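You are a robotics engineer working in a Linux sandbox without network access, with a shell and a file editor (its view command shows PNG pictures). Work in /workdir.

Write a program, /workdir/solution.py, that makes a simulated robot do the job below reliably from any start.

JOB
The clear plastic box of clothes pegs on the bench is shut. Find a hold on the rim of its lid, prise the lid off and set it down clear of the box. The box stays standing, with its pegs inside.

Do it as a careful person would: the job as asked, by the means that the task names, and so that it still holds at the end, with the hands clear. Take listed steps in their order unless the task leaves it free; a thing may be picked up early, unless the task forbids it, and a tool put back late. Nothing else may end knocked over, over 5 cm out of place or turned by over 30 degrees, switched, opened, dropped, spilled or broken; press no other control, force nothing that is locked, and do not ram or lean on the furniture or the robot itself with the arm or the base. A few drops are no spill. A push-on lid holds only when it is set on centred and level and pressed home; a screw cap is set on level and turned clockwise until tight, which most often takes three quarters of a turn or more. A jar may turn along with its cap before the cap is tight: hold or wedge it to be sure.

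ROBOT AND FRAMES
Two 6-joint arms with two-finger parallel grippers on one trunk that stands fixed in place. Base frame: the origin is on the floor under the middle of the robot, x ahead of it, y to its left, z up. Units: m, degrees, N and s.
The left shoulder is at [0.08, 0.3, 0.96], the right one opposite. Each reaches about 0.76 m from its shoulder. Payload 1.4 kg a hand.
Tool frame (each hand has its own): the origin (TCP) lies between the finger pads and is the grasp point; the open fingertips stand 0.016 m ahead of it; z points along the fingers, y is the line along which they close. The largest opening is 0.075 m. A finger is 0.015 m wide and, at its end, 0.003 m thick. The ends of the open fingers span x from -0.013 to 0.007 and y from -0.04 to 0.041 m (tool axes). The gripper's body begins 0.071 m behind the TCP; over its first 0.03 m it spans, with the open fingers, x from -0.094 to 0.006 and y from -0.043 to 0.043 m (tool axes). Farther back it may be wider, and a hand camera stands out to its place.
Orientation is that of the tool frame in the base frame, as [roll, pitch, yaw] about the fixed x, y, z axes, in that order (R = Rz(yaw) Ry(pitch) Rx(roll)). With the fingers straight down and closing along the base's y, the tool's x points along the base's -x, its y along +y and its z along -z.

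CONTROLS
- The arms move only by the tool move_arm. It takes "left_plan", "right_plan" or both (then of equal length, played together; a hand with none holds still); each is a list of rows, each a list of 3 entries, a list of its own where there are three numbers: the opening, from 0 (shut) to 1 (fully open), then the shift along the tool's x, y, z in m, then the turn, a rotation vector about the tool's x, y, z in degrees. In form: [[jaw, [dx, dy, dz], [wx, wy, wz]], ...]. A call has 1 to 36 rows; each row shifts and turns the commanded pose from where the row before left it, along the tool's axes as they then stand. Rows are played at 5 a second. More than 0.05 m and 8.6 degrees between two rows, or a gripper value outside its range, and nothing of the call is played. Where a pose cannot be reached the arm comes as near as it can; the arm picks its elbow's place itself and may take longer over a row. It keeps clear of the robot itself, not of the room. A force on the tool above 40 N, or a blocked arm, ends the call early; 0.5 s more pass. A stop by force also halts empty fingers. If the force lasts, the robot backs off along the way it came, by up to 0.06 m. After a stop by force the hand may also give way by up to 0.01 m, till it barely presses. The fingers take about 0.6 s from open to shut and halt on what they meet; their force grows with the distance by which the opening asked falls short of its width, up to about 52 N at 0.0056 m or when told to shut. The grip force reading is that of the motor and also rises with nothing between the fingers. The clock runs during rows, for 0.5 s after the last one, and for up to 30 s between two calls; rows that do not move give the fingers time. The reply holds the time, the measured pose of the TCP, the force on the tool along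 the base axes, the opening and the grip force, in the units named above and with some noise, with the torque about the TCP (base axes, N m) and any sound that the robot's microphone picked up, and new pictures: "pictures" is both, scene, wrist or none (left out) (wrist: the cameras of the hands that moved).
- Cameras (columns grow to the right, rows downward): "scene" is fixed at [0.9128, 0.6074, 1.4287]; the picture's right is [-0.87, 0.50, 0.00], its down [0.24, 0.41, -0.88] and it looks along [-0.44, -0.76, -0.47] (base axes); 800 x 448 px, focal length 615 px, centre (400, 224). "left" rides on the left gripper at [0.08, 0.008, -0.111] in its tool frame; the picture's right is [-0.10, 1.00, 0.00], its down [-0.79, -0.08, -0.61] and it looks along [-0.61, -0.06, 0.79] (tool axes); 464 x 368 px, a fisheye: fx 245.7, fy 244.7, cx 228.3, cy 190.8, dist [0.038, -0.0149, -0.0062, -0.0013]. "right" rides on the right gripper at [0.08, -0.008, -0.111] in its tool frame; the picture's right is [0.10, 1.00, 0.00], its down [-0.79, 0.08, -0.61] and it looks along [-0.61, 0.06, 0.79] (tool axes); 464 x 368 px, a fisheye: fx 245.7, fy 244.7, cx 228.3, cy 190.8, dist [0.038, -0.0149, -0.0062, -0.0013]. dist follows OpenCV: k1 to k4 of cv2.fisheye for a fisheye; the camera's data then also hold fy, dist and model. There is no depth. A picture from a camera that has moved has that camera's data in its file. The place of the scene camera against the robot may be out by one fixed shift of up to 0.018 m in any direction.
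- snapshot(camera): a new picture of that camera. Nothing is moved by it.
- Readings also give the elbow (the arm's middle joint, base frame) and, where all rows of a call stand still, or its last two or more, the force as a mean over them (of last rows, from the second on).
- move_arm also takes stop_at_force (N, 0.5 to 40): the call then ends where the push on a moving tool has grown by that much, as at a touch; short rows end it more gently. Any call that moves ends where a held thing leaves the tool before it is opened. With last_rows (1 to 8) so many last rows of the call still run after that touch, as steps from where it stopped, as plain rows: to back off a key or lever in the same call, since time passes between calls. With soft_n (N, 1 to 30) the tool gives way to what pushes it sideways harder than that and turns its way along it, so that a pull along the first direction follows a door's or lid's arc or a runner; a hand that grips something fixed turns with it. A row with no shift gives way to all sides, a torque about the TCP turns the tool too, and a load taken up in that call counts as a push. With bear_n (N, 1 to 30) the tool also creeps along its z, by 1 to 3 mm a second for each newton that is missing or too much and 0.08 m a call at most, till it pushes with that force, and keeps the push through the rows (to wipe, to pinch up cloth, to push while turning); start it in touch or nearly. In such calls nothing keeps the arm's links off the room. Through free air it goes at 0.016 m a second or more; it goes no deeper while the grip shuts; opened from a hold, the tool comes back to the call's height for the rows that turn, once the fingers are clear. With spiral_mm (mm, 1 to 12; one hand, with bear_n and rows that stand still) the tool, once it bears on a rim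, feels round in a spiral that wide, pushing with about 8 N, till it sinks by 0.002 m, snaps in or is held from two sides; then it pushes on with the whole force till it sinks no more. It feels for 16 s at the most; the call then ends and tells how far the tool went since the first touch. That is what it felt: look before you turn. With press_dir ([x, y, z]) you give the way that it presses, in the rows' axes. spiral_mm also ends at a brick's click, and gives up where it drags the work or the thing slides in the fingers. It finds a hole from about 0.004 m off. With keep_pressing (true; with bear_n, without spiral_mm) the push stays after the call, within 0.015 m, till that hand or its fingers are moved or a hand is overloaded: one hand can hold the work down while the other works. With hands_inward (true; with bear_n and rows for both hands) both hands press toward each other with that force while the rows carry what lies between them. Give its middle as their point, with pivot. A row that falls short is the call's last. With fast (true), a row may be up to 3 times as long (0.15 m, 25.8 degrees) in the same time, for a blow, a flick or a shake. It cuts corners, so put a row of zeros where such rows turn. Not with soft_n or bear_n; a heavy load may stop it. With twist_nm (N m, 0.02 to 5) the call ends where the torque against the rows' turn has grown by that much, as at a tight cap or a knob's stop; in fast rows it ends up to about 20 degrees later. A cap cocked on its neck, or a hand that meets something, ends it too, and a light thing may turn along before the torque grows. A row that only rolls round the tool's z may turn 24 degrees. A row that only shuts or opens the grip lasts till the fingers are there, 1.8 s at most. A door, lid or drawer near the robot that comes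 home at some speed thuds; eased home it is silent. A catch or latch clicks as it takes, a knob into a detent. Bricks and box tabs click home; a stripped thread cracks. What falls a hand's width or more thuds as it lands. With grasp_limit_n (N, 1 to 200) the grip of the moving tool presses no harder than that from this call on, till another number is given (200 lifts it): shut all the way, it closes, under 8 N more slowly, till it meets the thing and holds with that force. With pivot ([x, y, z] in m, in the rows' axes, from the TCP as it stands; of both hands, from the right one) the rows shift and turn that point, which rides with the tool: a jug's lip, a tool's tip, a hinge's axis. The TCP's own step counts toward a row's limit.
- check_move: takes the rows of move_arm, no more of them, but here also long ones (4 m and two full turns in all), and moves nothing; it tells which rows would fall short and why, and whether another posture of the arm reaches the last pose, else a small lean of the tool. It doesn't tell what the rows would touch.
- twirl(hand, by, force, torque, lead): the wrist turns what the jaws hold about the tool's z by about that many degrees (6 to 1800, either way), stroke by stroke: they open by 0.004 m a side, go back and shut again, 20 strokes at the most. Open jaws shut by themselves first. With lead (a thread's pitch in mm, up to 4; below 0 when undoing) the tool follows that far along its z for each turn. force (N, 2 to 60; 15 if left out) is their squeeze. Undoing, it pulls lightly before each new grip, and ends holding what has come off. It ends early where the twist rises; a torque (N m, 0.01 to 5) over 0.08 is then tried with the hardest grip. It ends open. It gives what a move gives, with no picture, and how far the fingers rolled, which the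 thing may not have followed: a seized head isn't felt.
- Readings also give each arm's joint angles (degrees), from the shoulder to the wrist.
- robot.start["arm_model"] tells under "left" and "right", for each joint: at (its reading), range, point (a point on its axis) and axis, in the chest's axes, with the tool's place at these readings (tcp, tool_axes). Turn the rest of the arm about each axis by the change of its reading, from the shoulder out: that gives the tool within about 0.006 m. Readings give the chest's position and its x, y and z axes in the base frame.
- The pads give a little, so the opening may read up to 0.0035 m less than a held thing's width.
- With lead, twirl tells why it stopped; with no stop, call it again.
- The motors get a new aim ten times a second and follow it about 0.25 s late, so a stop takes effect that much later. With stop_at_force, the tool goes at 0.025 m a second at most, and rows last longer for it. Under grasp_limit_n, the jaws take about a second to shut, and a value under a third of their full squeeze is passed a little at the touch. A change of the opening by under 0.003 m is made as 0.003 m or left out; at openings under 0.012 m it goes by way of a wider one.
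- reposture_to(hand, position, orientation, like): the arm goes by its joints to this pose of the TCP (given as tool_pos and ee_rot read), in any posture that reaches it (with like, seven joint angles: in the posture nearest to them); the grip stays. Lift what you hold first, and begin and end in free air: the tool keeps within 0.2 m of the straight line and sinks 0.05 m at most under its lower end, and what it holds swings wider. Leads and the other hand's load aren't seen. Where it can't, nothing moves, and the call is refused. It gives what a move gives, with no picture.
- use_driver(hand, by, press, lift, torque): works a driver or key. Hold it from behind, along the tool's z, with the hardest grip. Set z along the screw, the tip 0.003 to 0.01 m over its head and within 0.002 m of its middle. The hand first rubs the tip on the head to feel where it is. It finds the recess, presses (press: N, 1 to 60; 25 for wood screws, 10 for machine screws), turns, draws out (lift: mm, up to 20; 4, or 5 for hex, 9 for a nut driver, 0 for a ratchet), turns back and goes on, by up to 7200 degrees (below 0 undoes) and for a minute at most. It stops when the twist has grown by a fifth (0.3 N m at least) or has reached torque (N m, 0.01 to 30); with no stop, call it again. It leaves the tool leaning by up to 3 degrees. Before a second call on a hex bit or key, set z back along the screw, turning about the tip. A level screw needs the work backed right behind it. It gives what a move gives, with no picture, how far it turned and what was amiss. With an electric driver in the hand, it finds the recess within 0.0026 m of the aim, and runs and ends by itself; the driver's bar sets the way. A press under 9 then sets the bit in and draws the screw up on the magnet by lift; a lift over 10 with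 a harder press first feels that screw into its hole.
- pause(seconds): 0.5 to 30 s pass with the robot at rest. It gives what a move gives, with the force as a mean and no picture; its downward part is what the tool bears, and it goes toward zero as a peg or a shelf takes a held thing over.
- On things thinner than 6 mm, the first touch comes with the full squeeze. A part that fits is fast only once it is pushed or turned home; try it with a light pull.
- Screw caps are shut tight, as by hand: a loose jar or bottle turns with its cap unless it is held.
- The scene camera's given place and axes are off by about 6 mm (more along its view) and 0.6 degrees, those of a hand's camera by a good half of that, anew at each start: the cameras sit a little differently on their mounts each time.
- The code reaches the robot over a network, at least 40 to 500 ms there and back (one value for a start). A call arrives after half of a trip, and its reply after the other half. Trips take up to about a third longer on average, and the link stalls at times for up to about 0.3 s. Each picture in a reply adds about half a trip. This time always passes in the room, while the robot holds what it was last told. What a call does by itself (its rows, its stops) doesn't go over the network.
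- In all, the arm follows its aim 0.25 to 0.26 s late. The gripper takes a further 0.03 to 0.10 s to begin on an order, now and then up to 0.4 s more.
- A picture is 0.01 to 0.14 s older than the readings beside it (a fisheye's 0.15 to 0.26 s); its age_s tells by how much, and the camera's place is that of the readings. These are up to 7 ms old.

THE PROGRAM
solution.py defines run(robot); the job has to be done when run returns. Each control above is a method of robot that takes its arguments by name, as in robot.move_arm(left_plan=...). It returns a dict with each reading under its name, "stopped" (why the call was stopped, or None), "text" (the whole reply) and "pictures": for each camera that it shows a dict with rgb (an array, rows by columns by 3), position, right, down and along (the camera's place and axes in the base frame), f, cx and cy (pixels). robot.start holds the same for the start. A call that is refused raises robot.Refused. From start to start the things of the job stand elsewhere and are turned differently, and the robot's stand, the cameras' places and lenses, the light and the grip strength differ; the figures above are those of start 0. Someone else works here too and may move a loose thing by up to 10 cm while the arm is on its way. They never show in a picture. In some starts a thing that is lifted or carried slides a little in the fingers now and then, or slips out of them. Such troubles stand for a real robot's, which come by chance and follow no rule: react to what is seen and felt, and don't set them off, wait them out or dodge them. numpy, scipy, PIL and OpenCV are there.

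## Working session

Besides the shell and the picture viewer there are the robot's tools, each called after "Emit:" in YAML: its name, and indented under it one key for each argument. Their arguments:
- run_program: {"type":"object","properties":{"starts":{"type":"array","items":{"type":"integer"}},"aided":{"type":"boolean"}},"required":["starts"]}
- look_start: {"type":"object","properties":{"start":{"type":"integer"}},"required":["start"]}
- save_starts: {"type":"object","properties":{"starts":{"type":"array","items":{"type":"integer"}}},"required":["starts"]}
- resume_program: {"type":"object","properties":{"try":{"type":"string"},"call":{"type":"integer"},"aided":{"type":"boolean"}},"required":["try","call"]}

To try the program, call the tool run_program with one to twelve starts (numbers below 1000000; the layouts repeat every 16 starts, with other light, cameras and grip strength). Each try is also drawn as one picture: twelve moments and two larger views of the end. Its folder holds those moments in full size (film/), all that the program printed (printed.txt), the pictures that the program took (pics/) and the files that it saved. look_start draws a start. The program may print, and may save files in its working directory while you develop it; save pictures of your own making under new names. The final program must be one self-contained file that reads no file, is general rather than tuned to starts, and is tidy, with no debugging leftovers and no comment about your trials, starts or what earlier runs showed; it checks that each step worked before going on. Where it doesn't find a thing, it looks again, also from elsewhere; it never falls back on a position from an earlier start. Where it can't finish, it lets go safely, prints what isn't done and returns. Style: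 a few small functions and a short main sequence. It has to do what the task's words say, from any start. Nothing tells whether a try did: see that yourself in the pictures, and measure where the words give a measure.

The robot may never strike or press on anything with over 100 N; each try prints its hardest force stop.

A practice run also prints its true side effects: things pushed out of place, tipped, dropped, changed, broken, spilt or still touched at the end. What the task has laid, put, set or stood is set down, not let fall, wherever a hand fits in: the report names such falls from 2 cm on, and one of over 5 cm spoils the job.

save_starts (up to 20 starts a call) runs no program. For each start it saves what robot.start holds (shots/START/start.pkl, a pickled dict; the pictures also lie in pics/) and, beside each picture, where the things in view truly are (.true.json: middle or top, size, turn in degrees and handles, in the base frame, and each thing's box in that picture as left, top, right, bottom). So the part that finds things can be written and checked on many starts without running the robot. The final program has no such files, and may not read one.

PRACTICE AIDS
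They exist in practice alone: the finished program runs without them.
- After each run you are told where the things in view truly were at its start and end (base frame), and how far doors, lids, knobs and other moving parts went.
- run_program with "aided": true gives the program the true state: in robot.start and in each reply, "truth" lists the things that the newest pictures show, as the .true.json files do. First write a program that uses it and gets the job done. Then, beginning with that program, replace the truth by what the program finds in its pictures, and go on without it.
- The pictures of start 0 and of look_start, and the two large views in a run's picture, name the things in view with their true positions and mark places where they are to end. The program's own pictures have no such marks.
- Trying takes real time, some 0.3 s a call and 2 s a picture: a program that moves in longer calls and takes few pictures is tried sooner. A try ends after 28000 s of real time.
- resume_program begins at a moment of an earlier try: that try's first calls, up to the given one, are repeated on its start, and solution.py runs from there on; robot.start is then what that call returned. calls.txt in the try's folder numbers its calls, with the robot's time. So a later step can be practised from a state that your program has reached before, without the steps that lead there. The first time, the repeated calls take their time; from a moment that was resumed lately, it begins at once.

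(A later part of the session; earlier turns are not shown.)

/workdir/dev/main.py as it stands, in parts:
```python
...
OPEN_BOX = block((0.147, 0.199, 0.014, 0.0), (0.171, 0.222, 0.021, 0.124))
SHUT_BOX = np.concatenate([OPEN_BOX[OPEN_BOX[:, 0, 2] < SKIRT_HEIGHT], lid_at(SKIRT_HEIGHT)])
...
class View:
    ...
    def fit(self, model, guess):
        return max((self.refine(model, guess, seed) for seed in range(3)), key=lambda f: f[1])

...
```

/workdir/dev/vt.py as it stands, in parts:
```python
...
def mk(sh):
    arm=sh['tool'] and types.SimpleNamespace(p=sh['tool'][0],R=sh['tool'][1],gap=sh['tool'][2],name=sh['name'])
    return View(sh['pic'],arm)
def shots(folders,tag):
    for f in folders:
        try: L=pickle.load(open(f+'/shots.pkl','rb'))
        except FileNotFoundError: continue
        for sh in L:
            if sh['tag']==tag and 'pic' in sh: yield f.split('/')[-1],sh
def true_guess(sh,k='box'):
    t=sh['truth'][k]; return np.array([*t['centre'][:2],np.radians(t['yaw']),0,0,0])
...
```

Emit:
run_program:
  starts: [17,19,21,22,23,24,25,26,27,30]
  aided: true

```text
start 17: the program ran to its end; ended at 56 s after 38 calls; force stops 0; side effects: none; picture: runs/028_start17/film.png
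truly, at the start (base frame, m): storage box middle [0.616, 0.006, 0.897], turned -15.0 degrees; peg jaw middle [0.58, 0.071, 0.844], turned to -0.0 degrees (shut 0.0, open 14.0); clothes peg middle [0.585, 0.065, 0.844], turned 78.0 degrees; peg jaw middle [0.602, 0.059, 0.844], turned to -0.0 degrees (shut 0.0, open 14.0); peg jaw middle [0.555, -0.023, 0.844], turned to -0.0 degrees (shut 0.0, open 14.0); clothes peg middle [0.558, -0.029, 0.844], turned 72.0 degrees; clothes peg middle [0.606, 0.053, 0.844], turned 76.0 degrees; peg jaw middle [0.578, -0.027, 0.844], turned to -0.0 degrees (shut 0.0, open 14.0); clothes peg middle [0.583, -0.033, 0.844], turned 78.0 degrees; peg jaw middle [0.626, 0.055, 0.844], turned to -0.0 degrees (shut 0.0, open 14.0); peg jaw middle [0.602, -0.03, 0.844], turned to -0.0 degrees (shut 0.0, open 14.0); clothes peg middle [0.63, 0.05, 0.844], turned 74.0 degrees; clothes peg middle [0.607, -0.036, 0.844], turned 76.0 degrees; peg jaw middle [0.624, -0.042, 0.844], turned to -0.0 degrees (shut 0.0, open 14.0); clothes peg middle [0.628, -0.048, 0.844], turned 74.0 degrees; peg jaw middle [0.65, 0.052, 0.844], turned to -0.0 degrees (shut 0.0, open 14.0)
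truly, at the end (base frame, m): storage box middle [0.618, 0.008, 0.897], turned -10.0 degrees; storage box lid middle [0.671, -0.337, 0.842], turned -41.0 degrees; peg jaw middle [0.577, 0.07, 0.844], turned to -0.0 degrees (shut 0.0, open 14.0); clothes peg middle [0.582, 0.065, 0.844], turned 83.0 degrees; peg jaw middle [0.6, 0.06, 0.844], turned to -0.0 degrees (shut 0.0, open 14.0); clothes peg middle [0.605, 0.055, 0.844], turned 81.0 degrees; peg jaw middle [0.624, 0.059, 0.844], turned to -0.0 degrees (shut 0.0, open 14.0); peg jaw middle [0.56, -0.027, 0.844], turned to -0.0 degrees (shut 0.0, open 14.0); clothes peg middle [0.629, 0.053, 0.844], turned 79.0 degrees; clothes peg middle [0.564, -0.033, 0.844], turned 77.0 degrees
truly, parts that move: peg jaw turns from 0 (shut) to 14 (open) degrees: -0 at the start, -0 to -0 on the way, -0 at the end; peg jaw turns from 0 (shut) to 14 (open) degrees: -0 at the start, -0 to -0 on the way, -0 at the end; peg jaw turns from 0 (shut) to 14 (open) degrees: -0 at the start, -0 to -0 on the way, -0 at the end; peg jaw turns from 0 (shut) to 14 (open) degrees: -0 at the start, -0 to -0 on the way, -0 at the end; peg jaw turns from 0 (shut) to 14 (open) degrees: -0 at the start, -0 to -0 on the way, -0 at the end; peg jaw turns from 0 (shut) to 14 (open) degrees: -0 at the start, -0 to -0 on the way, -0 at the end; peg jaw turns from 0 (shut) to 14 (open) degrees: -0 at the start, -0 to -0 on the way, -0 at the end; peg jaw turns from 0 (shut) to 14 (open) degrees: -0 at the start, -0 to -0 on the way, -0 at the end

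start 19: the program ran to its end; ended at 72 s after 56 calls; force stops 0; side effects: none; picture: runs/028_start19/film.png
truly, at the start (base frame, m): storage box middle [0.564, -0.076, 0.897], turned -11.0 degrees; peg jaw middle [0.505, -0.109, 0.844], turned to -0.0 degrees (shut 0.0, open 14.0); clothes peg middle [0.509, -0.115, 0.844], turned 75.0 degrees; peg jaw middle [0.528, -0.112, 0.844], turned to -0.0 degrees (shut 0.0, open 14.0); clothes peg middle [0.533, -0.117, 0.844], turned 82.0 degrees; peg jaw middle [0.553, -0.113, 0.844], turned to -0.0 degrees (shut 0.0, open 14.0); clothes peg middle [0.557, -0.119, 0.844], turned 80.0 degrees; peg jaw middle [0.575, -0.124, 0.844], turned to -0.0 degrees (shut 0.0, open 14.0); clothes peg middle [0.58, -0.129, 0.844], turned 78.0 degrees; peg jaw middle [0.6, -0.125, 0.844], turned to -0.0 degrees (shut 0.0, open 14.0); clothes peg middle [0.604, -0.131, 0.844], turned 76.0 degrees; storage box lid middle [0.564, -0.076, 0.96], turned -11.0 degrees; peg jaw middle [0.524, -0.014, 0.844], turned to -0.0 degrees (shut 0.0, open 14.0); peg jaw middle [0.547, -0.024, 0.844], turned to -0.0 degrees (shut 0.0, open 14.0); clothes peg middle [0.529, -0.019, 0.844], turned 82.0 degrees; clothes peg middle [0.551, -0.03, 0.844], turned 80.0 degrees
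truly, at the end (base frame, m): storage box middle [0.559, -0.073, 0.897], turned -9.0 degrees; peg jaw middle [0.501, -0.109, 0.844], turned to -0.0 degrees (shut 0.0, open 14.0); clothes peg middle [0.506, -0.115, 0.844], turned 78.0 degrees; peg jaw middle [0.525, -0.111, 0.844], turned to -0.0 degrees (shut 0.0, open 14.0); clothes peg middle [0.53, -0.116, 0.844], turned 85.0 degrees; peg jaw middle [0.55, -0.111, 0.844], turned to -0.0 degrees (shut 0.0, open 14.0); clothes peg middle [0.555, -0.116, 0.844], turned 83.0 degrees; peg jaw middle [0.573, -0.121, 0.844], turned to -0.0 degrees (shut 0.0, open 14.0); clothes peg middle [0.578, -0.126, 0.844], turned 81.0 degrees; peg jaw middle [0.598, -0.122, 0.844], turned to -0.0 degrees (shut 0.0, open 14.0); clothes peg middle [0.603, -0.127, 0.844], turned 79.0 degrees; peg jaw middle [0.517, -0.012, 0.844], turned to -0.0 degrees (shut 0.0, open 14.0); storage box lid middle [0.623, -0.351, 0.842], turned -89.0 degrees; clothes peg middle [0.522, -0.017, 0.844], turned 84.0 degrees; peg jaw middle [0.54, -0.022, 0.844], turned to -0.0 degrees (shut 0.0, open 14.0); clothes peg middle [0.544, -0.027, 0.844], turned 82.0 degrees
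truly, parts that move: peg jaw turns from 0 (shut) to 14 (open) degrees: -0 at the start, -0 to -0 on the way, -0 at the end; peg jaw turns from 0 (shut) to 14 (open) degrees: -0 at the start, -0 to -0 on the way, -0 at the end; peg jaw turns from 0 (shut) to 14 (open) degrees: -0 at the start, -0 to -0 on the way, -0 at the end; peg jaw turns from 0 (shut) to 14 (open) degrees: -0 at the start, -0 to -0 on the way, -0 at the end; peg jaw turns from 0 (shut) to 14 (open) degrees: -0 at the start, -0 to -0 on the way, -0 at the end; peg jaw turns from 0 (shut) to 14 (open) degrees: -0 at the start, -0 to -0 on the way, -0 at the end; peg jaw turns from 0 (shut) to 14 (open) degrees: -0 at the start, -0 to -0 on the way, -0 at the end; peg jaw turns from 0 (shut) to 14 (open) degrees: -0 at the start, -0 to -0 on the way, -0 at the end

start 21: the program ran to its end; ended at 64 s after 42 calls; force stops 0; side effects: none; picture: runs/028_start21/film.png
truly, at the start (base frame, m): storage box middle [0.583, -0.004, 0.897], turned -119.0 degrees; peg jaw middle [0.57, 0.063, 0.844], turned to -0.0 degrees (shut 0.0, open 14.0); clothes peg middle [0.563, 0.06, 0.844], turned -33.0 degrees; clothes peg middle [0.518, -0.025, 0.844], turned -32.0 degrees; clothes peg middle [0.596, -0.069, 0.844], turned -34.0 degrees; peg jaw middle [0.56, 0.041, 0.844], turned to -0.0 degrees (shut 0.0, open 14.0); peg jaw middle [0.525, -0.023, 0.844], turned to -0.0 degrees (shut 0.0, open 14.0); clothes peg middle [0.554, 0.038, 0.844], turned -26.0 degrees; peg jaw middle [0.602, -0.067, 0.844], turned to -0.0 degrees (shut 0.0, open 14.0); peg jaw middle [0.551, 0.018, 0.844], turned to -0.0 degrees (shut 0.0, open 14.0); clothes peg middle [0.544, 0.015, 0.844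], turned -28.0 degrees; clothes peg middle [0.527, -0.002, 0.844], turned -30.0 degrees; peg jaw middle [0.534, 0.0, 0.844], turned to -0.0 degrees (shut 0.0, open 14.0); clothes peg middle [0.613, -0.051, 0.844], turned -32.0 degrees; peg jaw middle [0.619, -0.049, 0.844], turned to -0.0 degrees (shut 0.0, open 14.0); clothes peg middle [0.622, -0.028, 0.844], turned -30.0 degrees
truly, at the end (base frame, m): storage box middle [0.583, 0.016, 0.897], turned -106.0 degrees; storage box lid middle [0.621, -0.311, 0.842], turned -176.0 degrees; peg jaw middle [0.554, 0.078, 0.844], turned to -0.0 degrees (shut 0.0, open 14.0); clothes peg middle [0.548, 0.074, 0.844], turned -20.0 degrees; peg jaw middle [0.55, 0.054, 0.844], turned to -0.0 degrees (shut 0.0, open 14.0); clothes peg middle [0.544, 0.05, 0.844], turned -13.0 degrees; clothes peg middle [0.524, -0.02, 0.844], turned -19.0 degrees; peg jaw middle [0.546, 0.03, 0.844], turned to -0.0 degrees (shut 0.0, open 14.0); peg jaw middle [0.53, -0.016, 0.844], turned to -0.0 degrees (shut 0.0, open 14.0); clothes peg middle [0.54, 0.026, 0.844], turned -14.0 degrees; peg jaw middle [0.534, 0.008, 0.844], turned to -0.0 degrees (shut 0.0, open 14.0)
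truly, parts that move: peg jaw turns from 0 (shut) to 14 (open) degrees: -0 at the start, -0 to -0 on the way, -0 at the end; peg jaw turns from 0 (shut) to 14 (open) degrees: -0 at the start, -0 to -0 on the way, -0 at the end; peg jaw turns from 0 (shut) to 14 (open) degrees: -0 at the start, -0 to -0 on the way, -0 at the end; peg jaw turns from 0 (shut) to 14 (open) degrees: -0 at the start, -0 to -0 on the way, -0 at the end; peg jaw turns from 0 (shut) to 14 (open) degrees: -0 at the start, -0 to -0 on the way, -0 at the end; peg jaw turns from 0 (shut) to 14 (open) degrees: -0 at the start, -0 to -0 on the way, -0 at the end; peg jaw turns from 0 (shut) to 14 (open) degrees: -0 at the start, -0 to -0 on the way, -0 at the end; peg jaw turns from 0 (shut) to 14 (open) degrees: -0 at the start, -0 to -0 on the way, -0 at the end

start 22: the program ran to its end; ended at 58 s after 40 calls; force stops 0; side effects: none; picture: runs/028_start22/film.png
truly, at the start (base frame, m): storage box middle [0.601, -0.016, 0.897], turned -70.0 degrees; clothes peg middle [0.575, -0.079, 0.844], turned 18.0 degrees; peg jaw middle [0.578, -0.073, 0.844], turned to -0.0 degrees (shut 0.0, open 14.0); clothes peg middle [0.564, -0.057, 0.844], turned 20.0 degrees; peg jaw middle [0.566, -0.051, 0.844], turned to -0.0 degrees (shut 0.0, open 14.0); peg jaw middle [0.542, 0.017, 0.844], turned to -0.0 degrees (shut 0.0, open 14.0); clothes peg middle [0.561, -0.033, 0.844], turned 22.0 degrees; clothes peg middle [0.539, 0.01, 0.844], turned 17.0 degrees; peg jaw middle [0.563, -0.026, 0.844], turned to -0.0 degrees (shut 0.0, open 14.0); clothes peg middle [0.55, -0.011, 0.844], turned 24.0 degrees; peg jaw middle [0.552, -0.004, 0.844], turned to -0.0 degrees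 (shut 0.0, open 14.0); peg jaw middle [0.633, 0.051, 0.844], turned to -0.0 degrees (shut 0.0, open 14.0); clothes peg middle [0.631, 0.044, 0.844], turned 23.0 degrees; storage box lid middle [0.601, -0.016, 0.96], turned -70.0 degrees; peg jaw middle [0.636, 0.026, 0.844], turned to -0.0 degrees (shut 0.0, open 14.0); clothes peg middle [0.634, 0.019, 0.844], turned 21.0 degrees
truly, at the end (base frame, m): storage box middle [0.604, -0.02, 0.897], turned -75.0 degrees; storage box lid middle [0.601, 0.283, 0.842], turned -7.0 degrees; clothes peg middle [0.57, -0.082, 0.844], turned 12.0 degrees; peg jaw middle [0.574, -0.075, 0.844], turned to -0.0 degrees (shut 0.0, open 14.0); clothes peg middle [0.562, -0.058, 0.844], turned 14.0 degrees; peg jaw middle [0.565, -0.052, 0.844], turned to -0.0 degrees (shut 0.0, open 14.0); clothes peg middle [0.561, -0.034, 0.844], turned 16.0 degrees; peg jaw middle [0.546, 0.019, 0.844], turned to -0.0 degrees (shut 0.0, open 14.0); peg jaw middle [0.564, -0.027, 0.844], turned to -0.0 degrees (shut 0.0, open 14.0); clothes peg middle [0.543, 0.012, 0.844], turned 12.0 degrees
truly, parts that move: peg jaw turns from 0 (shut) to 14 (open) degrees: -0 at the start, -0 to -0 on the way, -0 at the end; peg jaw turns from 0 (shut) to 14 (open) degrees: -0 at the start, -0 to -0 on the way, -0 at the end; peg jaw turns from 0 (shut) to 14 (open) degrees: -0 at the start, -0 to -0 on the way, -0 at the end; peg jaw turns from 0 (shut) to 14 (open) degrees: -0 at the start, -0 to -0 on the way, -0 at the end; peg jaw turns from 0 (shut) to 14 (open) degrees: -0 at the start, -0 to -0 on the way, -0 at the end; peg jaw turns from 0 (shut) to 14 (open) degrees: -0 at the start, -0 to -0 on the way, -0 at the end; peg jaw turns from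 0 (shut) to 14 (open) degrees: -0 at the start, -0 to -0 on the way, -0 at the end; peg jaw turns from 0 (shut) to 14 (open) degrees: -0 at the start, -0 to -0 on the way, -0 at the end

start 23: the program ran to its end; ended at 61 s after 40 calls; force stops 0; side effects: none; picture: runs/028_start23/film.png
truly, at the start (base frame, m): storage box middle [0.665, -0.1, 0.897], turned -93.0 degrees; clothes peg middle [0.616, -0.148, 0.844], turned -6.0 degrees; peg jaw middle [0.621, -0.143, 0.844], turned to -0.0 degrees (shut 0.0, open 14.0); clothes peg middle [0.614, -0.123, 0.844], turned -4.0 degrees; peg jaw middle [0.619, -0.118, 0.844], turned to -0.0 degrees (shut 0.0, open 14.0); clothes peg middle [0.622, -0.1, 0.844], turned -1.0 degrees; peg jaw middle [0.627, -0.094, 0.844], turned to -0.0 degrees (shut 0.0, open 14.0); clothes peg middle [0.62, -0.075, 0.844], turned 1.0 degrees; peg jaw middle [0.625, -0.07, 0.844], turned to -0.0 degrees (shut 0.0, open 14.0); clothes peg middle [0.618, -0.051, 0.844], turned -6.0 degrees; peg jaw middle [0.624, -0.046, 0.844], turned to -0.0 degrees (shut 0.0, open 14.0); storage box lid middle [0.665, -0.1, 0.96], turned -93.0 degrees; clothes peg middle [0.705, -0.152, 0.844], turned -8.0 degrees; peg jaw middle [0.71, -0.148, 0.844], turned to -0.0 degrees (shut 0.0, open 14.0); clothes peg middle [0.712, -0.129, 0.844], turned -6.0 degrees; peg jaw middle [0.717, -0.124, 0.844], turned to -0.0 degrees (shut 0.0, open 14.0)
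truly, at the end (base frame, m): storage box middle [0.655, -0.113, 0.897], turned -98.0 degrees; clothes peg middle [0.601, -0.157, 0.844], turned -11.0 degrees; peg jaw middle [0.606, -0.153, 0.844], turned to -0.0 degrees (shut 0.0, open 14.0); clothes peg middle [0.601, -0.133, 0.844], turned -8.0 degrees; peg jaw middle [0.607, -0.128, 0.844], turned to -0.0 degrees (shut 0.0, open 14.0); storage box lid middle [0.659, 0.182, 0.842], turned 2.0 degrees; clothes peg middle [0.611, -0.11, 0.844], turned -6.0 degrees; peg jaw middle [0.616, -0.105, 0.844], turned to -0.0 degrees (shut 0.0, open 14.0); clothes peg middle [0.611, -0.085, 0.844], turned -4.0 degrees; peg jaw middle [0.616, -0.08, 0.844], turned to -0.0 degrees (shut 0.0, open 14.0); clothes peg middle [0.689, -0.17, 0.844], turned -13.0 degrees; peg jaw middle [0.695, -0.166, 0.844], turned to -0.0 degrees (shut 0.0, open 14.0); clothes peg middle [0.612, -0.061, 0.844], turned -11.0 degrees; peg jaw middle [0.617, -0.056, 0.844], turned to -0.0 degrees (shut 0.0, open 14.0)
truly, parts that move: peg jaw turns from 0 (shut) to 14 (open) degrees: -0 at the start, -0 to -0 on the way, -0 at the end; peg jaw turns from 0 (shut) to 14 (open) degrees: -0 at the start, -0 to -0 on the way, -0 at the end; peg jaw turns from 0 (shut) to 14 (open) degrees: -0 at the start, -0 to -0 on the way, -0 at the end; peg jaw turns from 0 (shut) to 14 (open) degrees: -0 at the start, -0 to -0 on the way, -0 at the end; peg jaw turns from 0 (shut) to 14 (open) degrees: -0 at the start, -0 to -0 on the way, -0 at the end; peg jaw turns from 0 (shut) to 14 (open) degrees: -0 at the start, -0 to -0 on the way, -0 at the end; peg jaw turns from 0 (shut) to 14 (open) degrees: -0 at the start, -0 to -0 on the way, -0 at the end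; peg jaw turns from 0 (shut) to 14 (open) degrees: -0 at the start, -0 to -0 on the way, -0 at the end

start 24: the program ran to its end; ended at 106 s after 76 calls; force stops 0; side effects: none; picture: runs/028_start24/film.png
truly, at the start (base frame, m): storage box middle [0.581, 0.037, 0.897], turned -166.0 degrees; clothes peg middle [0.521, 0.07, 0.844], turned -79.0 degrees; peg jaw middle [0.527, 0.067, 0.844], turned to -0.0 degrees (shut 0.0, open 14.0); clothes peg middle [0.544, 0.079, 0.844], turned -77.0 degrees; peg jaw middle [0.551, 0.075, 0.844], turned to -0.0 degrees (shut 0.0, open 14.0); clothes peg middle [0.569, 0.078, 0.844], turned -75.0 degrees; peg jaw middle [0.575, 0.075, 0.844], turned to -0.0 degrees (shut 0.0, open 14.0); clothes peg middle [0.592, 0.087, 0.844], turned -73.0 degrees; peg jaw middle [0.598, 0.084, 0.844], turned to -0.0 degrees (shut 0.0, open 14.0); clothes peg middle [0.614, 0.096, 0.844], turned -80.0 degrees; peg jaw middle [0.62, 0.092, 0.844], turned to -0.0 degrees (shut 0.0, open 14.0); clothes peg middle [0.542, -0.016, 0.844], turned -81.0 degrees; peg jaw middle [0.548, -0.02, 0.844], turned to -0.0 degrees (shut 0.0, open 14.0); storage box lid middle [0.581, 0.037, 0.96], turned -166.0 degrees; clothes peg middle [0.567, -0.017, 0.844], turned -79.0 degrees; peg jaw middle [0.573, -0.02, 0.844], turned to -0.0 degrees (shut 0.0, open 14.0)
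truly, at the end (base frame, m): storage box middle [0.563, 0.044, 0.897], turned -178.0 degrees; storage box lid middle [0.598, 0.285, 0.842], turned -104.0 degrees; clothes peg middle [0.511, 0.089, 0.844], turned -91.0 degrees; peg jaw middle [0.516, 0.084, 0.844], turned to -0.0 degrees (shut 0.0, open 14.0); clothes peg middle [0.535, 0.093, 0.844], turned -89.0 degrees; peg jaw middle [0.541, 0.088, 0.844], turned to -0.0 degrees (shut 0.0, open 14.0); clothes peg middle [0.56, 0.087, 0.844], turned -87.0 degrees; peg jaw middle [0.565, 0.083, 0.844], turned to -0.0 degrees (shut 0.0, open 14.0); clothes peg middle [0.584, 0.091, 0.844], turned -85.0 degrees; peg jaw middle [0.589, 0.087, 0.844], turned to -0.0 degrees (shut 0.0, open 14.0); clothes peg middle [0.608, 0.095, 0.844], turned -92.0 degrees; peg jaw middle [0.613, 0.09, 0.844], turned to -0.0 degrees (shut 0.0, open 14.0)
truly, parts that move: peg jaw turns from 0 (shut) to 14 (open) degrees: -0 at the start, -0 to -0 on the way, -0 at the end; peg jaw turns from 0 (shut) to 14 (open) degrees: -0 at the start, -0 to -0 on the way, -0 at the end; peg jaw turns from 0 (shut) to 14 (open) degrees: -0 at the start, -0 to -0 on the way, -0 at the end; peg jaw turns from 0 (shut) to 14 (open) degrees: -0 at the start, -0 to -0 on the way, -0 at the end; peg jaw turns from 0 (shut) to 14 (open) degrees: -0 at the start, -0 to -0 on the way, -0 at the end; peg jaw turns from 0 (shut) to 14 (open) degrees: -0 at the start, -0 to -0 on the way, -0 at the end; peg jaw turns from 0 (shut) to 14 (open) degrees: -0 at the start, -0 to -0 on the way, -0 at the end; peg jaw turns from 0 (shut) to 14 (open) degrees: -0 at the start, -0 to -0 on the way, -0 at the end
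Not done

start 25: the program ran to its end; ended at 57 s after 41 calls; force stops 0; side effects: none; picture: runs/028_start25/film.png
truly, at the start (base frame, m): storage box middle [0.583, 0.19, 0.897], turned -33.0 degrees; peg jaw middle [0.516, 0.181, 0.844], turned to -0.0 degrees (shut 0.0, open 14.0); clothes peg middle [0.517, 0.174, 0.844], turned 53.0 degrees; peg jaw middle [0.569, 0.263, 0.844], turned to -0.0 degrees (shut 0.0, open 14.0); clothes peg middle [0.572, 0.256, 0.844], turned 60.0 degrees; peg jaw middle [0.537, 0.17, 0.844], turned to -0.0 degrees (shut 0.0, open 14.0); clothes peg middle [0.539, 0.164, 0.844], turned 60.0 degrees; peg jaw middle [0.586, 0.245, 0.844], turned to -0.0 degrees (shut 0.0, open 14.0); clothes peg middle [0.588, 0.238, 0.844], turned 58.0 degrees; peg jaw middle [0.559, 0.16, 0.844], turned to -0.0 degrees (shut 0.0, open 14.0); clothes peg middle [0.561, 0.153, 0.844], turned 58.0 degrees; peg jaw middle [0.608, 0.234, 0.844], turned to -0.0 degrees (shut 0.0, open 14.0); storage box lid middle [0.583, 0.19, 0.96], turned -33.0 degrees; clothes peg middle [0.61, 0.227, 0.844], turned 56.0 degrees; peg jaw middle [0.576, 0.142, 0.844], turned to -0.0 degrees (shut 0.0, open 14.0); peg jaw middle [0.63, 0.223, 0.844], turned to -0.0 degrees (shut 0.0, open 14.0)
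truly, at the end (base frame, m): storage box middle [0.588, 0.183, 0.897], turned -40.0 degrees; peg jaw middle [0.52, 0.182, 0.844], turned to -0.0 degrees (shut 0.0, open 14.0); clothes peg middle [0.52, 0.175, 0.844], turned 47.0 degrees; peg jaw middle [0.583, 0.257, 0.844], turned to -0.0 degrees (shut 0.0, open 14.0); clothes peg middle [0.584, 0.25, 0.844], turned 53.0 degrees; peg jaw middle [0.539, 0.169, 0.844], turned to -0.0 degrees (shut 0.0, open 14.0); clothes peg middle [0.541, 0.162, 0.844], turned 54.0 degrees; peg jaw middle [0.598, 0.237, 0.844], turned to -0.0 degrees (shut 0.0, open 14.0); clothes peg middle [0.599, 0.23, 0.844], turned 51.0 degrees; peg jaw middle [0.56, 0.155, 0.844], turned to -0.0 degrees (shut 0.0, open 14.0); clothes peg middle [0.562, 0.148, 0.844], turned 51.0 degrees; peg jaw middle [0.618, 0.223, 0.844], turned to -0.0 degrees (shut 0.0, open 14.0); clothes peg middle [0.619, 0.216, 0.844], turned 49.0 degrees; peg jaw middle [0.575, 0.135, 0.844], turned to -0.0 degrees (shut 0.0, open 14.0); clothes peg middle [0.576, 0.128, 0.844], turned 49.0 degrees; peg jaw middle [0.639, 0.21, 0.844], turned to -0.0 degrees (shut 0.0, open 14.0)
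truly, parts that move: peg jaw turns from 0 (shut) to 14 (open) degrees: -0 at the start, -0 to -0 on the way, -0 at the end; peg jaw turns from 0 (shut) to 14 (open) degrees: -0 at the start, -0 to -0 on the way, -0 at the end; peg jaw turns from 0 (shut) to 14 (open) degrees: -0 at the start, -0 to -0 on the way, -0 at the end; peg jaw turns from 0 (shut) to 14 (open) degrees: -0 at the start, -0 to -0 on the way, -0 at the end; peg jaw turns from 0 (shut) to 14 (open) degrees: -0 at the start, -0 to -0 on the way, -0 at the end; peg jaw turns from 0 (shut) to 14 (open) degrees: -0 at the start, -0 to -0 on the way, -0 at the end; peg jaw turns from 0 (shut) to 14 (open) degrees: -0 at the start, -0 to -0 on the way, -0 at the end; peg jaw turns from 0 (shut) to 14 (open) degrees: -0 at the start, -0 to -0 on the way, -0 at the end

start 26: the program ran to its end; ended at 62 s after 39 calls; force stops 0; side effects: none; picture: runs/028_start26/film.png
truly, at the start (base frame, m): storage box middle [0.617, -0.063, 0.897], turned 98.0 degrees; peg jaw middle [0.571, -0.121, 0.844], turned to -0.0 degrees (shut 0.0, open 14.0); clothes peg middle [0.575, -0.115, 0.844], turned -169.0 degrees; peg jaw middle [0.574, -0.097, 0.844], turned to -0.0 degrees (shut 0.0, open 14.0); clothes peg middle [0.578, -0.09, 0.844], turned -171.0 degrees; peg jaw middle [0.567, -0.073, 0.844], turned to -0.0 degrees (shut 0.0, open 14.0); clothes peg middle [0.571, -0.067, 0.844], turned -173.0 degrees; peg jaw middle [0.561, -0.05, 0.844], turned to -0.0 degrees (shut 0.0, open 14.0); clothes peg middle [0.565, -0.044, 0.844], turned -175.0 degrees; peg jaw middle [0.564, -0.025, 0.844], turned to -0.0 degrees (shut 0.0, open 14.0); clothes peg middle [0.568,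 -0.019, 0.844], turned -177.0 degrees; storage box lid middle [0.617, -0.063, 0.96], turned 98.0 degrees; peg jaw middle [0.668, -0.108, 0.844], turned to -0.0 degrees (shut 0.0, open 14.0); clothes peg middle [0.672, -0.102, 0.844], turned -175.0 degrees; peg jaw middle [0.662, -0.085, 0.844], turned to -0.0 degrees (shut 0.0, open 14.0); clothes peg middle [0.666, -0.079, 0.844], turned -168.0 degrees
truly, at the end (base frame, m): storage box middle [0.615, -0.054, 0.897], turned 91.0 degrees; storage box lid middle [0.581, 0.222, 0.842], turned 175.0 degrees; peg jaw middle [0.562, -0.107, 0.844], turned to -0.0 degrees (shut 0.0, open 14.0); clothes peg middle [0.567, -0.101, 0.844], turned -177.0 degrees; peg jaw middle [0.568, -0.082, 0.844], turned to -0.0 degrees (shut 0.0, open 14.0); clothes peg middle [0.572, -0.076, 0.844], turned -179.0 degrees; peg jaw middle [0.565, -0.058, 0.844], turned to -0.0 degrees (shut 0.0, open 14.0); clothes peg middle [0.569, -0.052, 0.844], turned 180.0 degrees; peg jaw middle [0.561, -0.033, 0.844], turned to -0.0 degrees (shut 0.0, open 14.0); clothes peg middle [0.566, -0.028, 0.844], turned 178.0 degrees; peg jaw middle [0.66, -0.105, 0.844], turned to -0.0 degrees (shut 0.0, open 14.0)
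truly, parts that move: peg jaw turns from 0 (shut) to 14 (open) degrees: -0 at the start, -0 to -0 on the way, -0 at the end; peg jaw turns from 0 (shut) to 14 (open) degrees: -0 at the start, -0 to -0 on the way, -0 at the end; peg jaw turns from 0 (shut) to 14 (open) degrees: -0 at the start, -0 to -0 on the way, -0 at the end; peg jaw turns from 0 (shut) to 14 (open) degrees: -0 at the start, -0 to -0 on the way, -0 at the end; peg jaw turns from 0 (shut) to 14 (open) degrees: -0 at the start, -0 to -0 on the way, -0 at the end; peg jaw turns from 0 (shut) to 14 (open) degrees: -0 at the start, -0 to -0 on the way, -0 at the end; peg jaw turns from 0 (shut) to 14 (open) degrees: -0 at the start, -0 to -0 on the way, -0 at the end; peg jaw turns from 0 (shut) to 14 (open) degrees: -0 at the start, -0 to -0 on the way, -0 at the end

start 27: the program ran to its end; ended at 68 s after 39 calls; force stops 0; side effects: none; picture: runs/028_start27/film.png
truly, at the start (base frame, m): storage box middle [0.663, -0.084, 0.897], turned -87.0 degrees; clothes peg middle [0.619, -0.136, 0.844], turned 0.0 degrees; peg jaw middle [0.624, -0.131, 0.844], turned to -0.0 degrees (shut 0.0, open 14.0); clothes peg middle [0.615, -0.112, 0.844], turned 2.0 degrees; peg jaw middle [0.619, -0.107, 0.844], turned to -0.0 degrees (shut 0.0, open 14.0); clothes peg middle [0.62, -0.088, 0.844], turned 4.0 degrees; peg jaw middle [0.624, -0.082, 0.844], turned to -0.0 degrees (shut 0.0, open 14.0); clothes peg middle [0.616, -0.064, 0.844], turned 6.0 degrees; peg jaw middle [0.62, -0.058, 0.844], turned to -0.0 degrees (shut 0.0, open 14.0); clothes peg middle [0.612, -0.04, 0.844], turned -1.0 degrees; peg jaw middle [0.616, -0.035, 0.844], turned to -0.0 degrees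 (shut 0.0, open 14.0); storage box lid middle [0.663, -0.084, 0.96], turned -87.0 degrees; clothes peg middle [0.708, -0.132, 0.844], turned -2.0 degrees; peg jaw middle [0.713, -0.127, 0.844], turned to -0.0 degrees (shut 0.0, open 14.0); clothes peg middle [0.713, -0.108, 0.844], turned 0.0 degrees; peg jaw middle [0.717, -0.103, 0.844], turned to -0.0 degrees (shut 0.0, open 14.0)
truly, at the end (base frame, m): storage box middle [0.65, -0.087, 0.897], turned -91.0 degrees; storage box lid middle [0.585, 0.19, 0.842], turned 1.0 degrees; clothes peg middle [0.602, -0.138, 0.844], turned -4.0 degrees; peg jaw middle [0.607, -0.132, 0.844], turned to -0.0 degrees (shut 0.0, open 14.0); clothes peg middle [0.6, -0.113, 0.844], turned -2.0 degrees; peg jaw middle [0.605, -0.107, 0.844], turned to -0.0 degrees (shut 0.0, open 14.0); clothes peg middle [0.606, -0.089, 0.844], turned 0.0 degrees; peg jaw middle [0.611, -0.083, 0.844], turned to -0.0 degrees (shut 0.0, open 14.0); clothes peg middle [0.604, -0.064, 0.844], turned 3.0 degrees; peg jaw middle [0.608, -0.059, 0.844], turned to -0.0 degrees (shut 0.0, open 14.0); clothes peg middle [0.692, -0.14, 0.844], turned -6.0 degrees; clothes peg middle [0.601, -0.04, 0.844], turned -4.0 degrees
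truly, parts that move: peg jaw turns from 0 (shut) to 14 (open) degrees: -0 at the start, -0 to -0 on the way, -0 at the end; peg jaw turns from 0 (shut) to 14 (open) degrees: -0 at the start, -0 to -0 on the way, -0 at the end; peg jaw turns from 0 (shut) to 14 (open) degrees: -0 at the start, -0 to -0 on the way, -0 at the end; peg jaw turns from 0 (shut) to 14 (open) degrees: -0 at the start, -0 to -0 on the way, -0 at the end; peg jaw turns from 0 (shut) to 14 (open) degrees: -0 at the start, -0 to -0 on the way, -0 at the end; peg jaw turns from 0 (shut) to 14 (open) degrees: -0 at the start, -0 to -0 on the way, -0 at the end; peg jaw turns from 0 (shut) to 14 (open) degrees: -0 at the start, -0 to -0 on the way, -0 at the end; peg jaw turns from 0 (shut) to 14 (open) degrees: -0 at the start, -0 to -0 on the way, -0 at the end

start 30: the program ran to its end; ended at 60 s after 43 calls; force stops 0; side effects: none; picture: runs/028_start30/film.png
truly, at the start (base frame, m): storage box middle [0.605, -0.108, 0.897], turned -38.0 degrees; clothes peg middle [0.538, -0.119, 0.844], turned 49.0 degrees; peg jaw middle [0.537, -0.112, 0.844], turned to -0.0 degrees (shut 0.0, open 14.0); peg jaw middle [0.557, -0.124, 0.844], turned to -0.0 degrees (shut 0.0, open 14.0); clothes peg middle [0.559, -0.131, 0.844], turned 56.0 degrees; peg jaw middle [0.594, -0.156, 0.844], turned to -0.0 degrees (shut 0.0, open 14.0); peg jaw middle [0.578, -0.136, 0.844], turned to -0.0 degrees (shut 0.0, open 14.0); clothes peg middle [0.58, -0.143, 0.844], turned 54.0 degrees; clothes peg middle [0.595, -0.163, 0.844], turned 52.0 degrees; peg jaw middle [0.615, -0.168, 0.844], turned to -0.0 degrees (shut 0.0, open 14.0); clothes peg middle [0.616, -0.175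, 0.844], turned 50.0 degrees; storage box lid middle [0.605, -0.108, 0.96], turned -38.0 degrees; peg jaw middle [0.612, -0.054, 0.844], turned to -0.0 degrees (shut 0.0, open 14.0); clothes peg middle [0.614, -0.061, 0.844], turned 53.0 degrees; clothes peg middle [0.599, -0.041, 0.844], turned 55.0 degrees; peg jaw middle [0.633, -0.066, 0.844], turned to -0.0 degrees (shut 0.0, open 14.0)
truly, at the end (base frame, m): storage box middle [0.606, -0.094, 0.897], turned -29.0 degrees; clothes peg middle [0.541, -0.113, 0.844], turned 58.0 degrees; peg jaw middle [0.539, -0.107, 0.844], turned to -0.0 degrees (shut 0.0, open 14.0); storage box lid middle [0.639, -0.418, 0.842], turned -77.0 degrees; peg jaw middle [0.561, -0.116, 0.844], turned to -0.0 degrees (shut 0.0, open 14.0); clothes peg middle [0.564, -0.122, 0.844], turned 65.0 degrees; peg jaw middle [0.583, -0.125, 0.844], turned to -0.0 degrees (shut 0.0, open 14.0); clothes peg middle [0.586, -0.131, 0.844], turned 63.0 degrees; peg jaw middle [0.602, -0.142, 0.844], turned to -0.0 degrees (shut 0.0, open 14.0); clothes peg middle [0.604, -0.149, 0.844], turned 61.0 degrees; peg jaw middle [0.625, -0.151, 0.844], turned to -0.0 degrees (shut 0.0, open 14.0); clothes peg middle [0.627, -0.158, 0.844], turned 59.0 degrees
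truly, parts that move: peg jaw turns from 0 (shut) to 14 (open) degrees: -0 at the start, -0 to -0 on the way, -0 at the end; peg jaw turns from 0 (shut) to 14 (open) degrees: -0 at the start, -0 to -0 on the way, -0 at the end; peg jaw turns from 0 (shut) to 14 (open) degrees: -0 at the start, -0 to -0 on the way, -0 at the end; peg jaw turns from 0 (shut) to 14 (open) degrees: -0 at the start, -0 to -0 on the way, -0 at the end; peg jaw turns from 0 (shut) to 14 (open) degrees: -0 at the start, -0 to -0 on the way, -0 at the end; peg jaw turns from 0 (shut) to 14 (open) degrees: -0 at the start, -0 to -0 on the way, -0 at the end; peg jaw turns from 0 (shut) to 14 (open) degrees: -0 at the start, -0 to -0 on the way, -0 at the end; peg jaw turns from 0 (shut) to 14 (open) degrees: -0 at the start, -0 to -0 on the way, -0 at the end
```

```bash
cd /workdir; for n in 24 19; do echo "== $n"; sed 's/  */ /g' runs/028_start$n/say.txt | cut -c1-230; done; for d in runs/028*; do echo $d $(grep -m1 POP $d/say.txt | cut -d' ' -f1-3) $(grep -c '^N13' $d/say.txt) $(grep '^lid' $d/say.txt | tail -2); done
```

```text
== 24
look box [581, 37, 897] -166 t0 lid [581, 37, 960] -166 t0 scene s0.67 e[-12. 15.] 0.4 tilt[ 0.1 -0.2] dz3 | left s0.75 e[-6. -5.] -2.0 tilt[ 2.6 -1. ] dz-1 | right s0.77 e[21. 11.] -1.1 tilt[0.4 3.7] dz-6
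sight left s0.86 e[ 4. -2.] -0.4 tilt[ 1.7 -2.9] dz12
short gap 45.0 off [-1. 1. 0.] 
pinched gap 13.0 off [ 2. -9. 4.] box [583, 32, 897] -167 t0 lid [583, 32, 960] -167 t0 
slid -3 [0. 0.] w0.236 left gap 13.0 box [579, 38, 898] -170 t0 lid [580, 38, 960] -170 t0 
sight right s0.70 e[22. 9.] -0.6 tilt[0.5 3.2] dz-1
short gap 13.0 off [-4. 0. -1.] 
N7 U0 g59 n-114 t-21 z938 lean 5.7 gap 59.0/0 F 7,5,-2 B 5,1 
N5 U5 g59 n-114 t-19 z946 lean 5.4 gap 59.3/1 F 5,-2,7 B 5,5 
N5 U7 g59 n-114 t-19 z953 lean 5.6 gap 58.8/0 F 6,-2,7 B 4,5 
N13 U7 g64 n-112 t-22 z955 lean 5.7 gap 64.2/0 F 14,-6,10 B 10,6 
N19 U9 g68 n-110 t-23 z957 lean 5.7 gap 66.6/0 F 18,-6,10 B 18,10 
N26 U11 g72 n-87 t-55 z967 lean 4.4 gap 72.0/3 F 24,-2,10 B 24,12 POP heard: pop
N0 U0 g72 n-107 t-20 z954 lean 5.8 gap 71.5/0 F -1,5,-2 B 1,1 POP 
slid 3 [0. 0.] w0.236 left gap 13.0 box [564, 46, 897] -179 t0 lid [564, 46, 962] -178 t1 
lifted gap 13.0 off [ -3. -4. -23.] box [563, 44, 897] -178 t0 lid [559, 41, 1012] -178 t3 
lifted left s0.67 e[2. 2.] -0.4 tilt[ 0.1 -1.7] dz15
low [600. 325.] 180 gap 12.5 off [ 0. -6. 8.] box [563, 44, 897] -178 t0 lid [600, 285, 871] -103 t12 
look box [563, 44, 897] -178 t0 lid [598, 285, 842] -104 t0 scene s0.65 e[-12. 9.] 0.3 tilt[ 0.3 -0. ] dz8 | left s0.72 e[-7. -5.] -2.6 tilt[ 2.9 -0.8] dz4 | right s0.60 e[ 2. 149.] -80.7 tilt[0.7 4.5] dz13
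lid left 0.84 [600. 282.] 0.015
lid right 0.39 [ 606. -371.] 0.199
look box [563, 44, 897] -178 t0 lid [598, 285, 842] -104 t0 scene s0.53 e[-6. 22.] 0.8 tilt[ 0.1 -0.2] dz-16 | left s0.57 e[ -9. -12.] -1.3 tilt[ 2.7 -2.4] dz-17 | right s0.53 e[-48. -58.] 2.4 tilt[4.1 1.1] dz10
look box [563, 44, 897] -178 t0 lid [598, 285, 842] -104 t0 scene s0.39 e[ -39. -127.] -69.6 tilt[ 0.6 -0.3] dz3 | left s0.55 e[21. -8.] -5.2 tilt[1.9 2.3] dz9 | right s0.48 e[ 22. -71.] -89.4 tilt[5.5 6.5] dz8
FAILED the box is not to be seen
look box [563, 44, 897] -178 t0 lid [598, 285, 842] -104 t0 scene s0.62 e[-14. 9.] 0.6 tilt[ 0.3 -0.2] dz7 | left s0.73 e[-7. -3.] -2.9 tilt[ 2.7 -0.8] dz4 | right s0.61 e[ 49. 160.] -74.3 tilt[2.1 7. ] dz10
lid left 0.84 [599. 281.] 0.013
lid right 0.46 [ 531. -334.] 0.162
look box [563, 44, 897] -178 t0 lid [598, 285, 842] -104 t0 scene s0.50 e[-9. 22.] 0.3 tilt[ 0. -0.4] dz-15 | left s0.53 e[-21. -3.] 6.9 tilt[ 2.9 -1.6] dz-6 | right s0.48 e[-25. 11.] -2.2 tilt[-2.1 -3.7] dz-12
look box [563, 44, 897] -178 t0 lid [598, 285, 842] -104 t0 scene s0.37 e[ -42. -136.] -70.0 tilt[ 1.3 -0.2] dz21 | left s0.61 e[-8. 9.] -4.3 tilt[-1. -2.6] dz-31 | right s0.48 e[157. -41.] 87.8 tilt[-0.3 1.7] dz1
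FAILED the box is not to be seen
look box [563, 44, 897] -178 t0 lid [598, 285, 842] -104 t0 scene s0.61 e[-11. 9.] 0.4 tilt[0.3 0. ] dz7 | left s0.73 e[-7. -5.] -3.0 tilt[ 3.1 -1. ] dz4 | right s0.60 e[ 23. 149.] -82.2 tilt[1.4 4.1] dz7
lid left 0.84 [600. 279.] 0.014
lid right 0.47 [ 524. -358.] 0.183
look box [563, 44, 897] -178 t0 lid [598, 285, 842] -104 t0 scene s0.50 e[-7. 22.] 0.1 tilt[ 0. -0.3] dz-14 | left s0.58 e[-14. -12.] -0.1 tilt[ 3. -2.9] dz-15 | right s0.44 e[11. 31.] -1.4 tilt[-3. 1.4] dz4
look box [563, 44, 897] -178 t0 lid [598, 285, 842] -104 t0 scene s0.35 e[ -25. -129.] -71.9 tilt[-0.2 0.1] dz5 | left s0.61 e[-11. 3.] -3.1 tilt[ 0.2 -2.9] dz-27 | right s0.49 e[ 23. -65.] 89.8 tilt[4.7 6.4] dz10
FAILED the box is not to be seen
look box [563, 44, 897] -178 t0 lid [598, 285, 842] -104 t0 scene s0.65 e[-12. 9.] -0.0 tilt[ 0.3 -0. ] dz9 | left s0.72 e[-6. -2.] -3.4 tilt[ 2.4 -0.8] dz-0 | right s0.58 e[ 2. 134.] -80.7 tilt[1.6 4.7] dz12
lid left 0.84 [600. 283.] 0.015
lid right 0.46 [ 523. -374.] 0.201
== 19
look box [564, -76, 897] -11 t0 lid [564, -76, 960] -11 t0 scene s0.34 e[-14. 277.] 71.2 tilt[-0.3 -0.2] dz7 | left s0.72 e[ 2. -7.] -0.4 tilt[ 0.5 -2.1] dz-4 | right s0.78 e[-4. -5.] -0.6 tilt[ 0.7 -3.9] dz-1
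sight right s0.80 e[-14. 3.] 0.3 tilt[-0.3 -3.3] dz13
short gap 45.1 off [-1. -2. -2.] 
pinched gap 12.9 off [5. 9. 6.] box [567, -67, 897] -10 t0 lid [567, -67, 960] -10 t0 
slid 0 [0. 0.] w0.236 right gap 12.9 box [563, -69, 897] -9 t0 lid [563, -69, 960] -9 t0 
sight left s0.67 e[ 1. -5.] 1.3 tilt[-0.5 -1.4] dz-5
short gap 12.9 off [-3. 2. 5.] 
N7 U0 g59 n-110 t-22 z943 lean 5.8 gap 58.8/0 F 8,1,-2 B 3,-0 
N5 U5 g59 n-110 t-20 z947 lean 5.7 gap 59.1/2 F 5,-5,7 B 3,4 
N5 U7 g59 n-109 t-20 z950 lean 5.8 gap 59.1/1 F 6,-3,8 B 4,5 
N5 U9 g59 n-109 t-21 z957 lean 6.2 gap 59.1/1 F 4,-1,7 B 4,7 
N13 U7 g64 n-106 t-22 z958 lean 6.1 gap 63.3/0 F 13,-3,6 B 11,3 
N19 U9 g68 n-103 t-23 z962 lean 6.3 gap 68.6/2 F 18,2,6 B 16,8 POP heard: pop
N0 U0 g68 n-110 t-20 z954 lean 5.9 gap 68.0/0 F 1,1,-3 B 0,2 POP 
slid 0 [0. 0.] w0.236 right gap 12.9 box [559, -74, 897] -9 t0 lid [559, -74, 963] -9 t2 
lifted gap 12.9 off [ 3. -0. -22.] box [559, -73, 897] -9 t0 lid [562, -74, 1013] -9 t2 
lifted right s0.59 e[-18. 5.] 2.4 tilt[-2.7 -2.7] dz34
low [ 615. -363.] 0 gap 12.9 off [2. 1. 6.] box [559, -73, 897] -9 t0 lid [627, -354, 868] -89 t11 
look box [559, -73, 897] -9 t0 lid [623, -351, 842] -89 t0 scene s0.36 e[ 70. -11.] 20.9 tilt[-0.1 0.2] dz10 | left s0.73 e[ 7. -4.] -0.9 tilt[ 0.5 -0.8] dz5 | right s0.65 e[-14. -17.] -2.2 tilt[ 1.8 -4.3] dz3
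lid left 0.34 [568. 139.] 0.002
lid right 0.54 [ 683. -357.] 0.058
look box [559, -73, 897] -9 t0 lid [623, -351, 842] -89 t0 scene s0.38 e[ 15. 252.] 69.3 tilt[0.8 0.2] dz-18 | left s0.53 e[ 7. -19.] 0.1 tilt[ 1.3 -1.9] dz-4 | right s0.54 e[-11. -1.] -0.1 tilt[ 0.3 -5.7] dz-12
look box [559, -73, 897] -9 t0 lid [623, -351, 842] -89 t0 scene s0.36 e[18. 86.] 71.0 tilt[0.1 0.1] dz-22 | left s0.51 e[37. 0.] -2.1 tilt[-1.4 4.5] dz23 | right s0.54 e[-10. 10.] -0.5 tilt[ 0.3 -5.3] dz-17
FAILED the box is not to be seen
look box [559, -73, 897] -9 t0 lid [623, -351, 842] -89 t0 scene s0.39 e[ 71. -135.] 13.4 tilt[0.4 0.1] dz-20 | left s0.72 e[ 6. -3.] -1.2 tilt[ 0.4 -0.8] dz4 | right s0.55 e[ 9. -20.] -84.9 tilt[-2.6 -3.6] dz24
look box [559, -73, 897] -9 t0 lid [623, -351, 842] -89 t0 scene s0.35 e[ 74. 226.] -62.7 tilt[-1. -1.] dz44 | left s0.70 e[27. 9.] -0.7 tilt[-1.7 4.6] dz34 | right s0.68 e[5. 2.] 0.8 tilt[ 1.2 -2.1] dz8
lid left 0.32 [557. 140.] 0.001
lid right 0.86 [ 631. -348.] 0.06
runs/028_start17 N13 U7 g64 1 lid left 0.32 [662. 187.] 0.001 lid right 0.84 [ 686. -338.] 0.08
runs/028_start19 N19 U9 g68 1 lid left 0.32 [557. 140.] 0.001 lid right 0.86 [ 631. -348.] 0.06
runs/028_start21 N19 U11 g68 1 lid left 0.36 [826. 172.] 0.035 lid right 0.85 [ 630. -338.] 0.091
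runs/028_start22 N19 U11 g68 1 lid left 0.87 [616. 291.] 0.056
runs/028_start23 N19 U11 g68 1 lid left 0.85 [664. 168.] 0.067
runs/028_start24 N26 U11 g72 1 lid left 0.84 [600. 283.] 0.015 lid right 0.46 [ 523. -374.] 0.201
runs/028_start25 N13 U8 g64 1 lid left 0.78 [630. 545.] 0.104
runs/028_start26 N19 U11 g68 1 lid left 0.88 [582. 226.] 0.06
runs/028_start27 N13 U8 g64 1 lid left 0.89 [581. 180.] 0.06
runs/028_start30 N13 U7 g64 1 lid left 0.28 [570. 91.] 0.0 lid right 0.88 [ 651. -412.] 0.083
```

```bash
cd /workdir; cat > dev/t10.py <<'E'
from vt import *
for f,sh in shots(sys.argv[1:],'lifted'):
    v=mk(sh); g0=true_guess(sh)
    gA,sA=v.fit(OPEN_BOX,g0); gB,sB=v.fit(SHUT_BOX,g0+[0,0,0,0,0,.055])
    print(f,f'A {sA:.2f} dz{gA[5]*1000:.0f} e{np.round((gA[:2]-g0[:2])*1000)} {np.degrees(gA[2]-g0[2]):.1f} | B {sB:.2f} dz{gB[5]*1000:.0f} e{np.round((gB[:2]-g0[:2])*1000)} {np.degrees(gB[3:5]).round()}')
E
python3 dev/t10.py runs/027* runs/028*; grep -h "^sight" runs/028*/say.txt | awk '{print $2,$3,$NF}' | paste - - 
```

```text
027_start0 A 0.60 dz-10 e[20. -2.] -2.0 | B 0.59 dz21 e[-25.  16.] [ 2. -1.]
027_start12 A 0.68 dz20 e[-9.  2.] 1.3 | B 0.63 dz55 e[41. 20.] [-4. -2.]
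027_start13 A 0.67 dz6 e[ -5. -19.] 1.2 | B 0.59 dz51 e[47. -6.] [ 2. -1.]
027_start2 A 0.67 dz-11 e[-1.  5.] -1.2 | B 0.52 dz32 e[-12.  16.] [-5. -0.]
027_start9 A 0.65 dz-6 e[-3.  3.] -1.3 | B 0.60 dz55 e[-12.  -2.] [ 2. -1.]
028_start17 A 0.54 dz10 e[-3.  2.] -0.9 | B 0.60 dz42 e[-24. -27.] [-1. -6.]
028_start19 A 0.59 dz34 e[-18.   5.] 2.4 | B 0.52 dz57 e[24. 26.] [3. 1.]
028_start21 A 0.61 dz3 e[-4.  1.] -1.5 | B 0.62 dz40 e[-43. -31.] [ 5. -2.]
028_start22 A 0.66 dz-2 e[11. -3.] 1.3 | B 0.60 dz26 e[-23.  18.] [-1. -2.]
028_start23 A 0.62 dz8 e[ 8. -2.] -1.3 | B 0.63 dz42 e[-5. 37.] [2. 1.]
028_start24 A 0.67 dz15 e[2. 2.] -0.4 | B 0.58 dz55 e[-21.  37.] [-1. -4.]
028_start25 A 0.67 dz-2 e[5. 5.] -2.0 | B 0.58 dz52 e[-4.  2.] [0. 1.]
028_start26 A 0.67 dz3 e[ 0. 10.] -2.0 | B 0.62 dz24 e[-26.  46.] [-4. -1.]
028_start27 A 0.63 dz5 e[23. -7.] 1.8 | B 0.61 dz40 e[ 7. 27.] [4. 1.]
028_start30 A 0.67 dz15 e[-7.  5.] 2.9 | B 0.58 dz57 e[38. 21.] [-2. -5.]
right s0.81 dz0	left s0.68 dz4
right s0.80 dz13	left s0.67 dz-5
right s0.75 dz-4	left s0.68 dz7
left s0.84 dz-10	right s0.69 dz-12
left s0.84 dz-5	right s0.72 dz-10
left s0.86 dz12	right s0.70 dz-1
left s0.82 dz-9	right s0.64 dz-4
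left s0.83 dz-6	right s0.69 dz-0
left s0.83 dz-10	right s0.71 dz-3
right s0.88 dz16	left s0.68 dz-9
```

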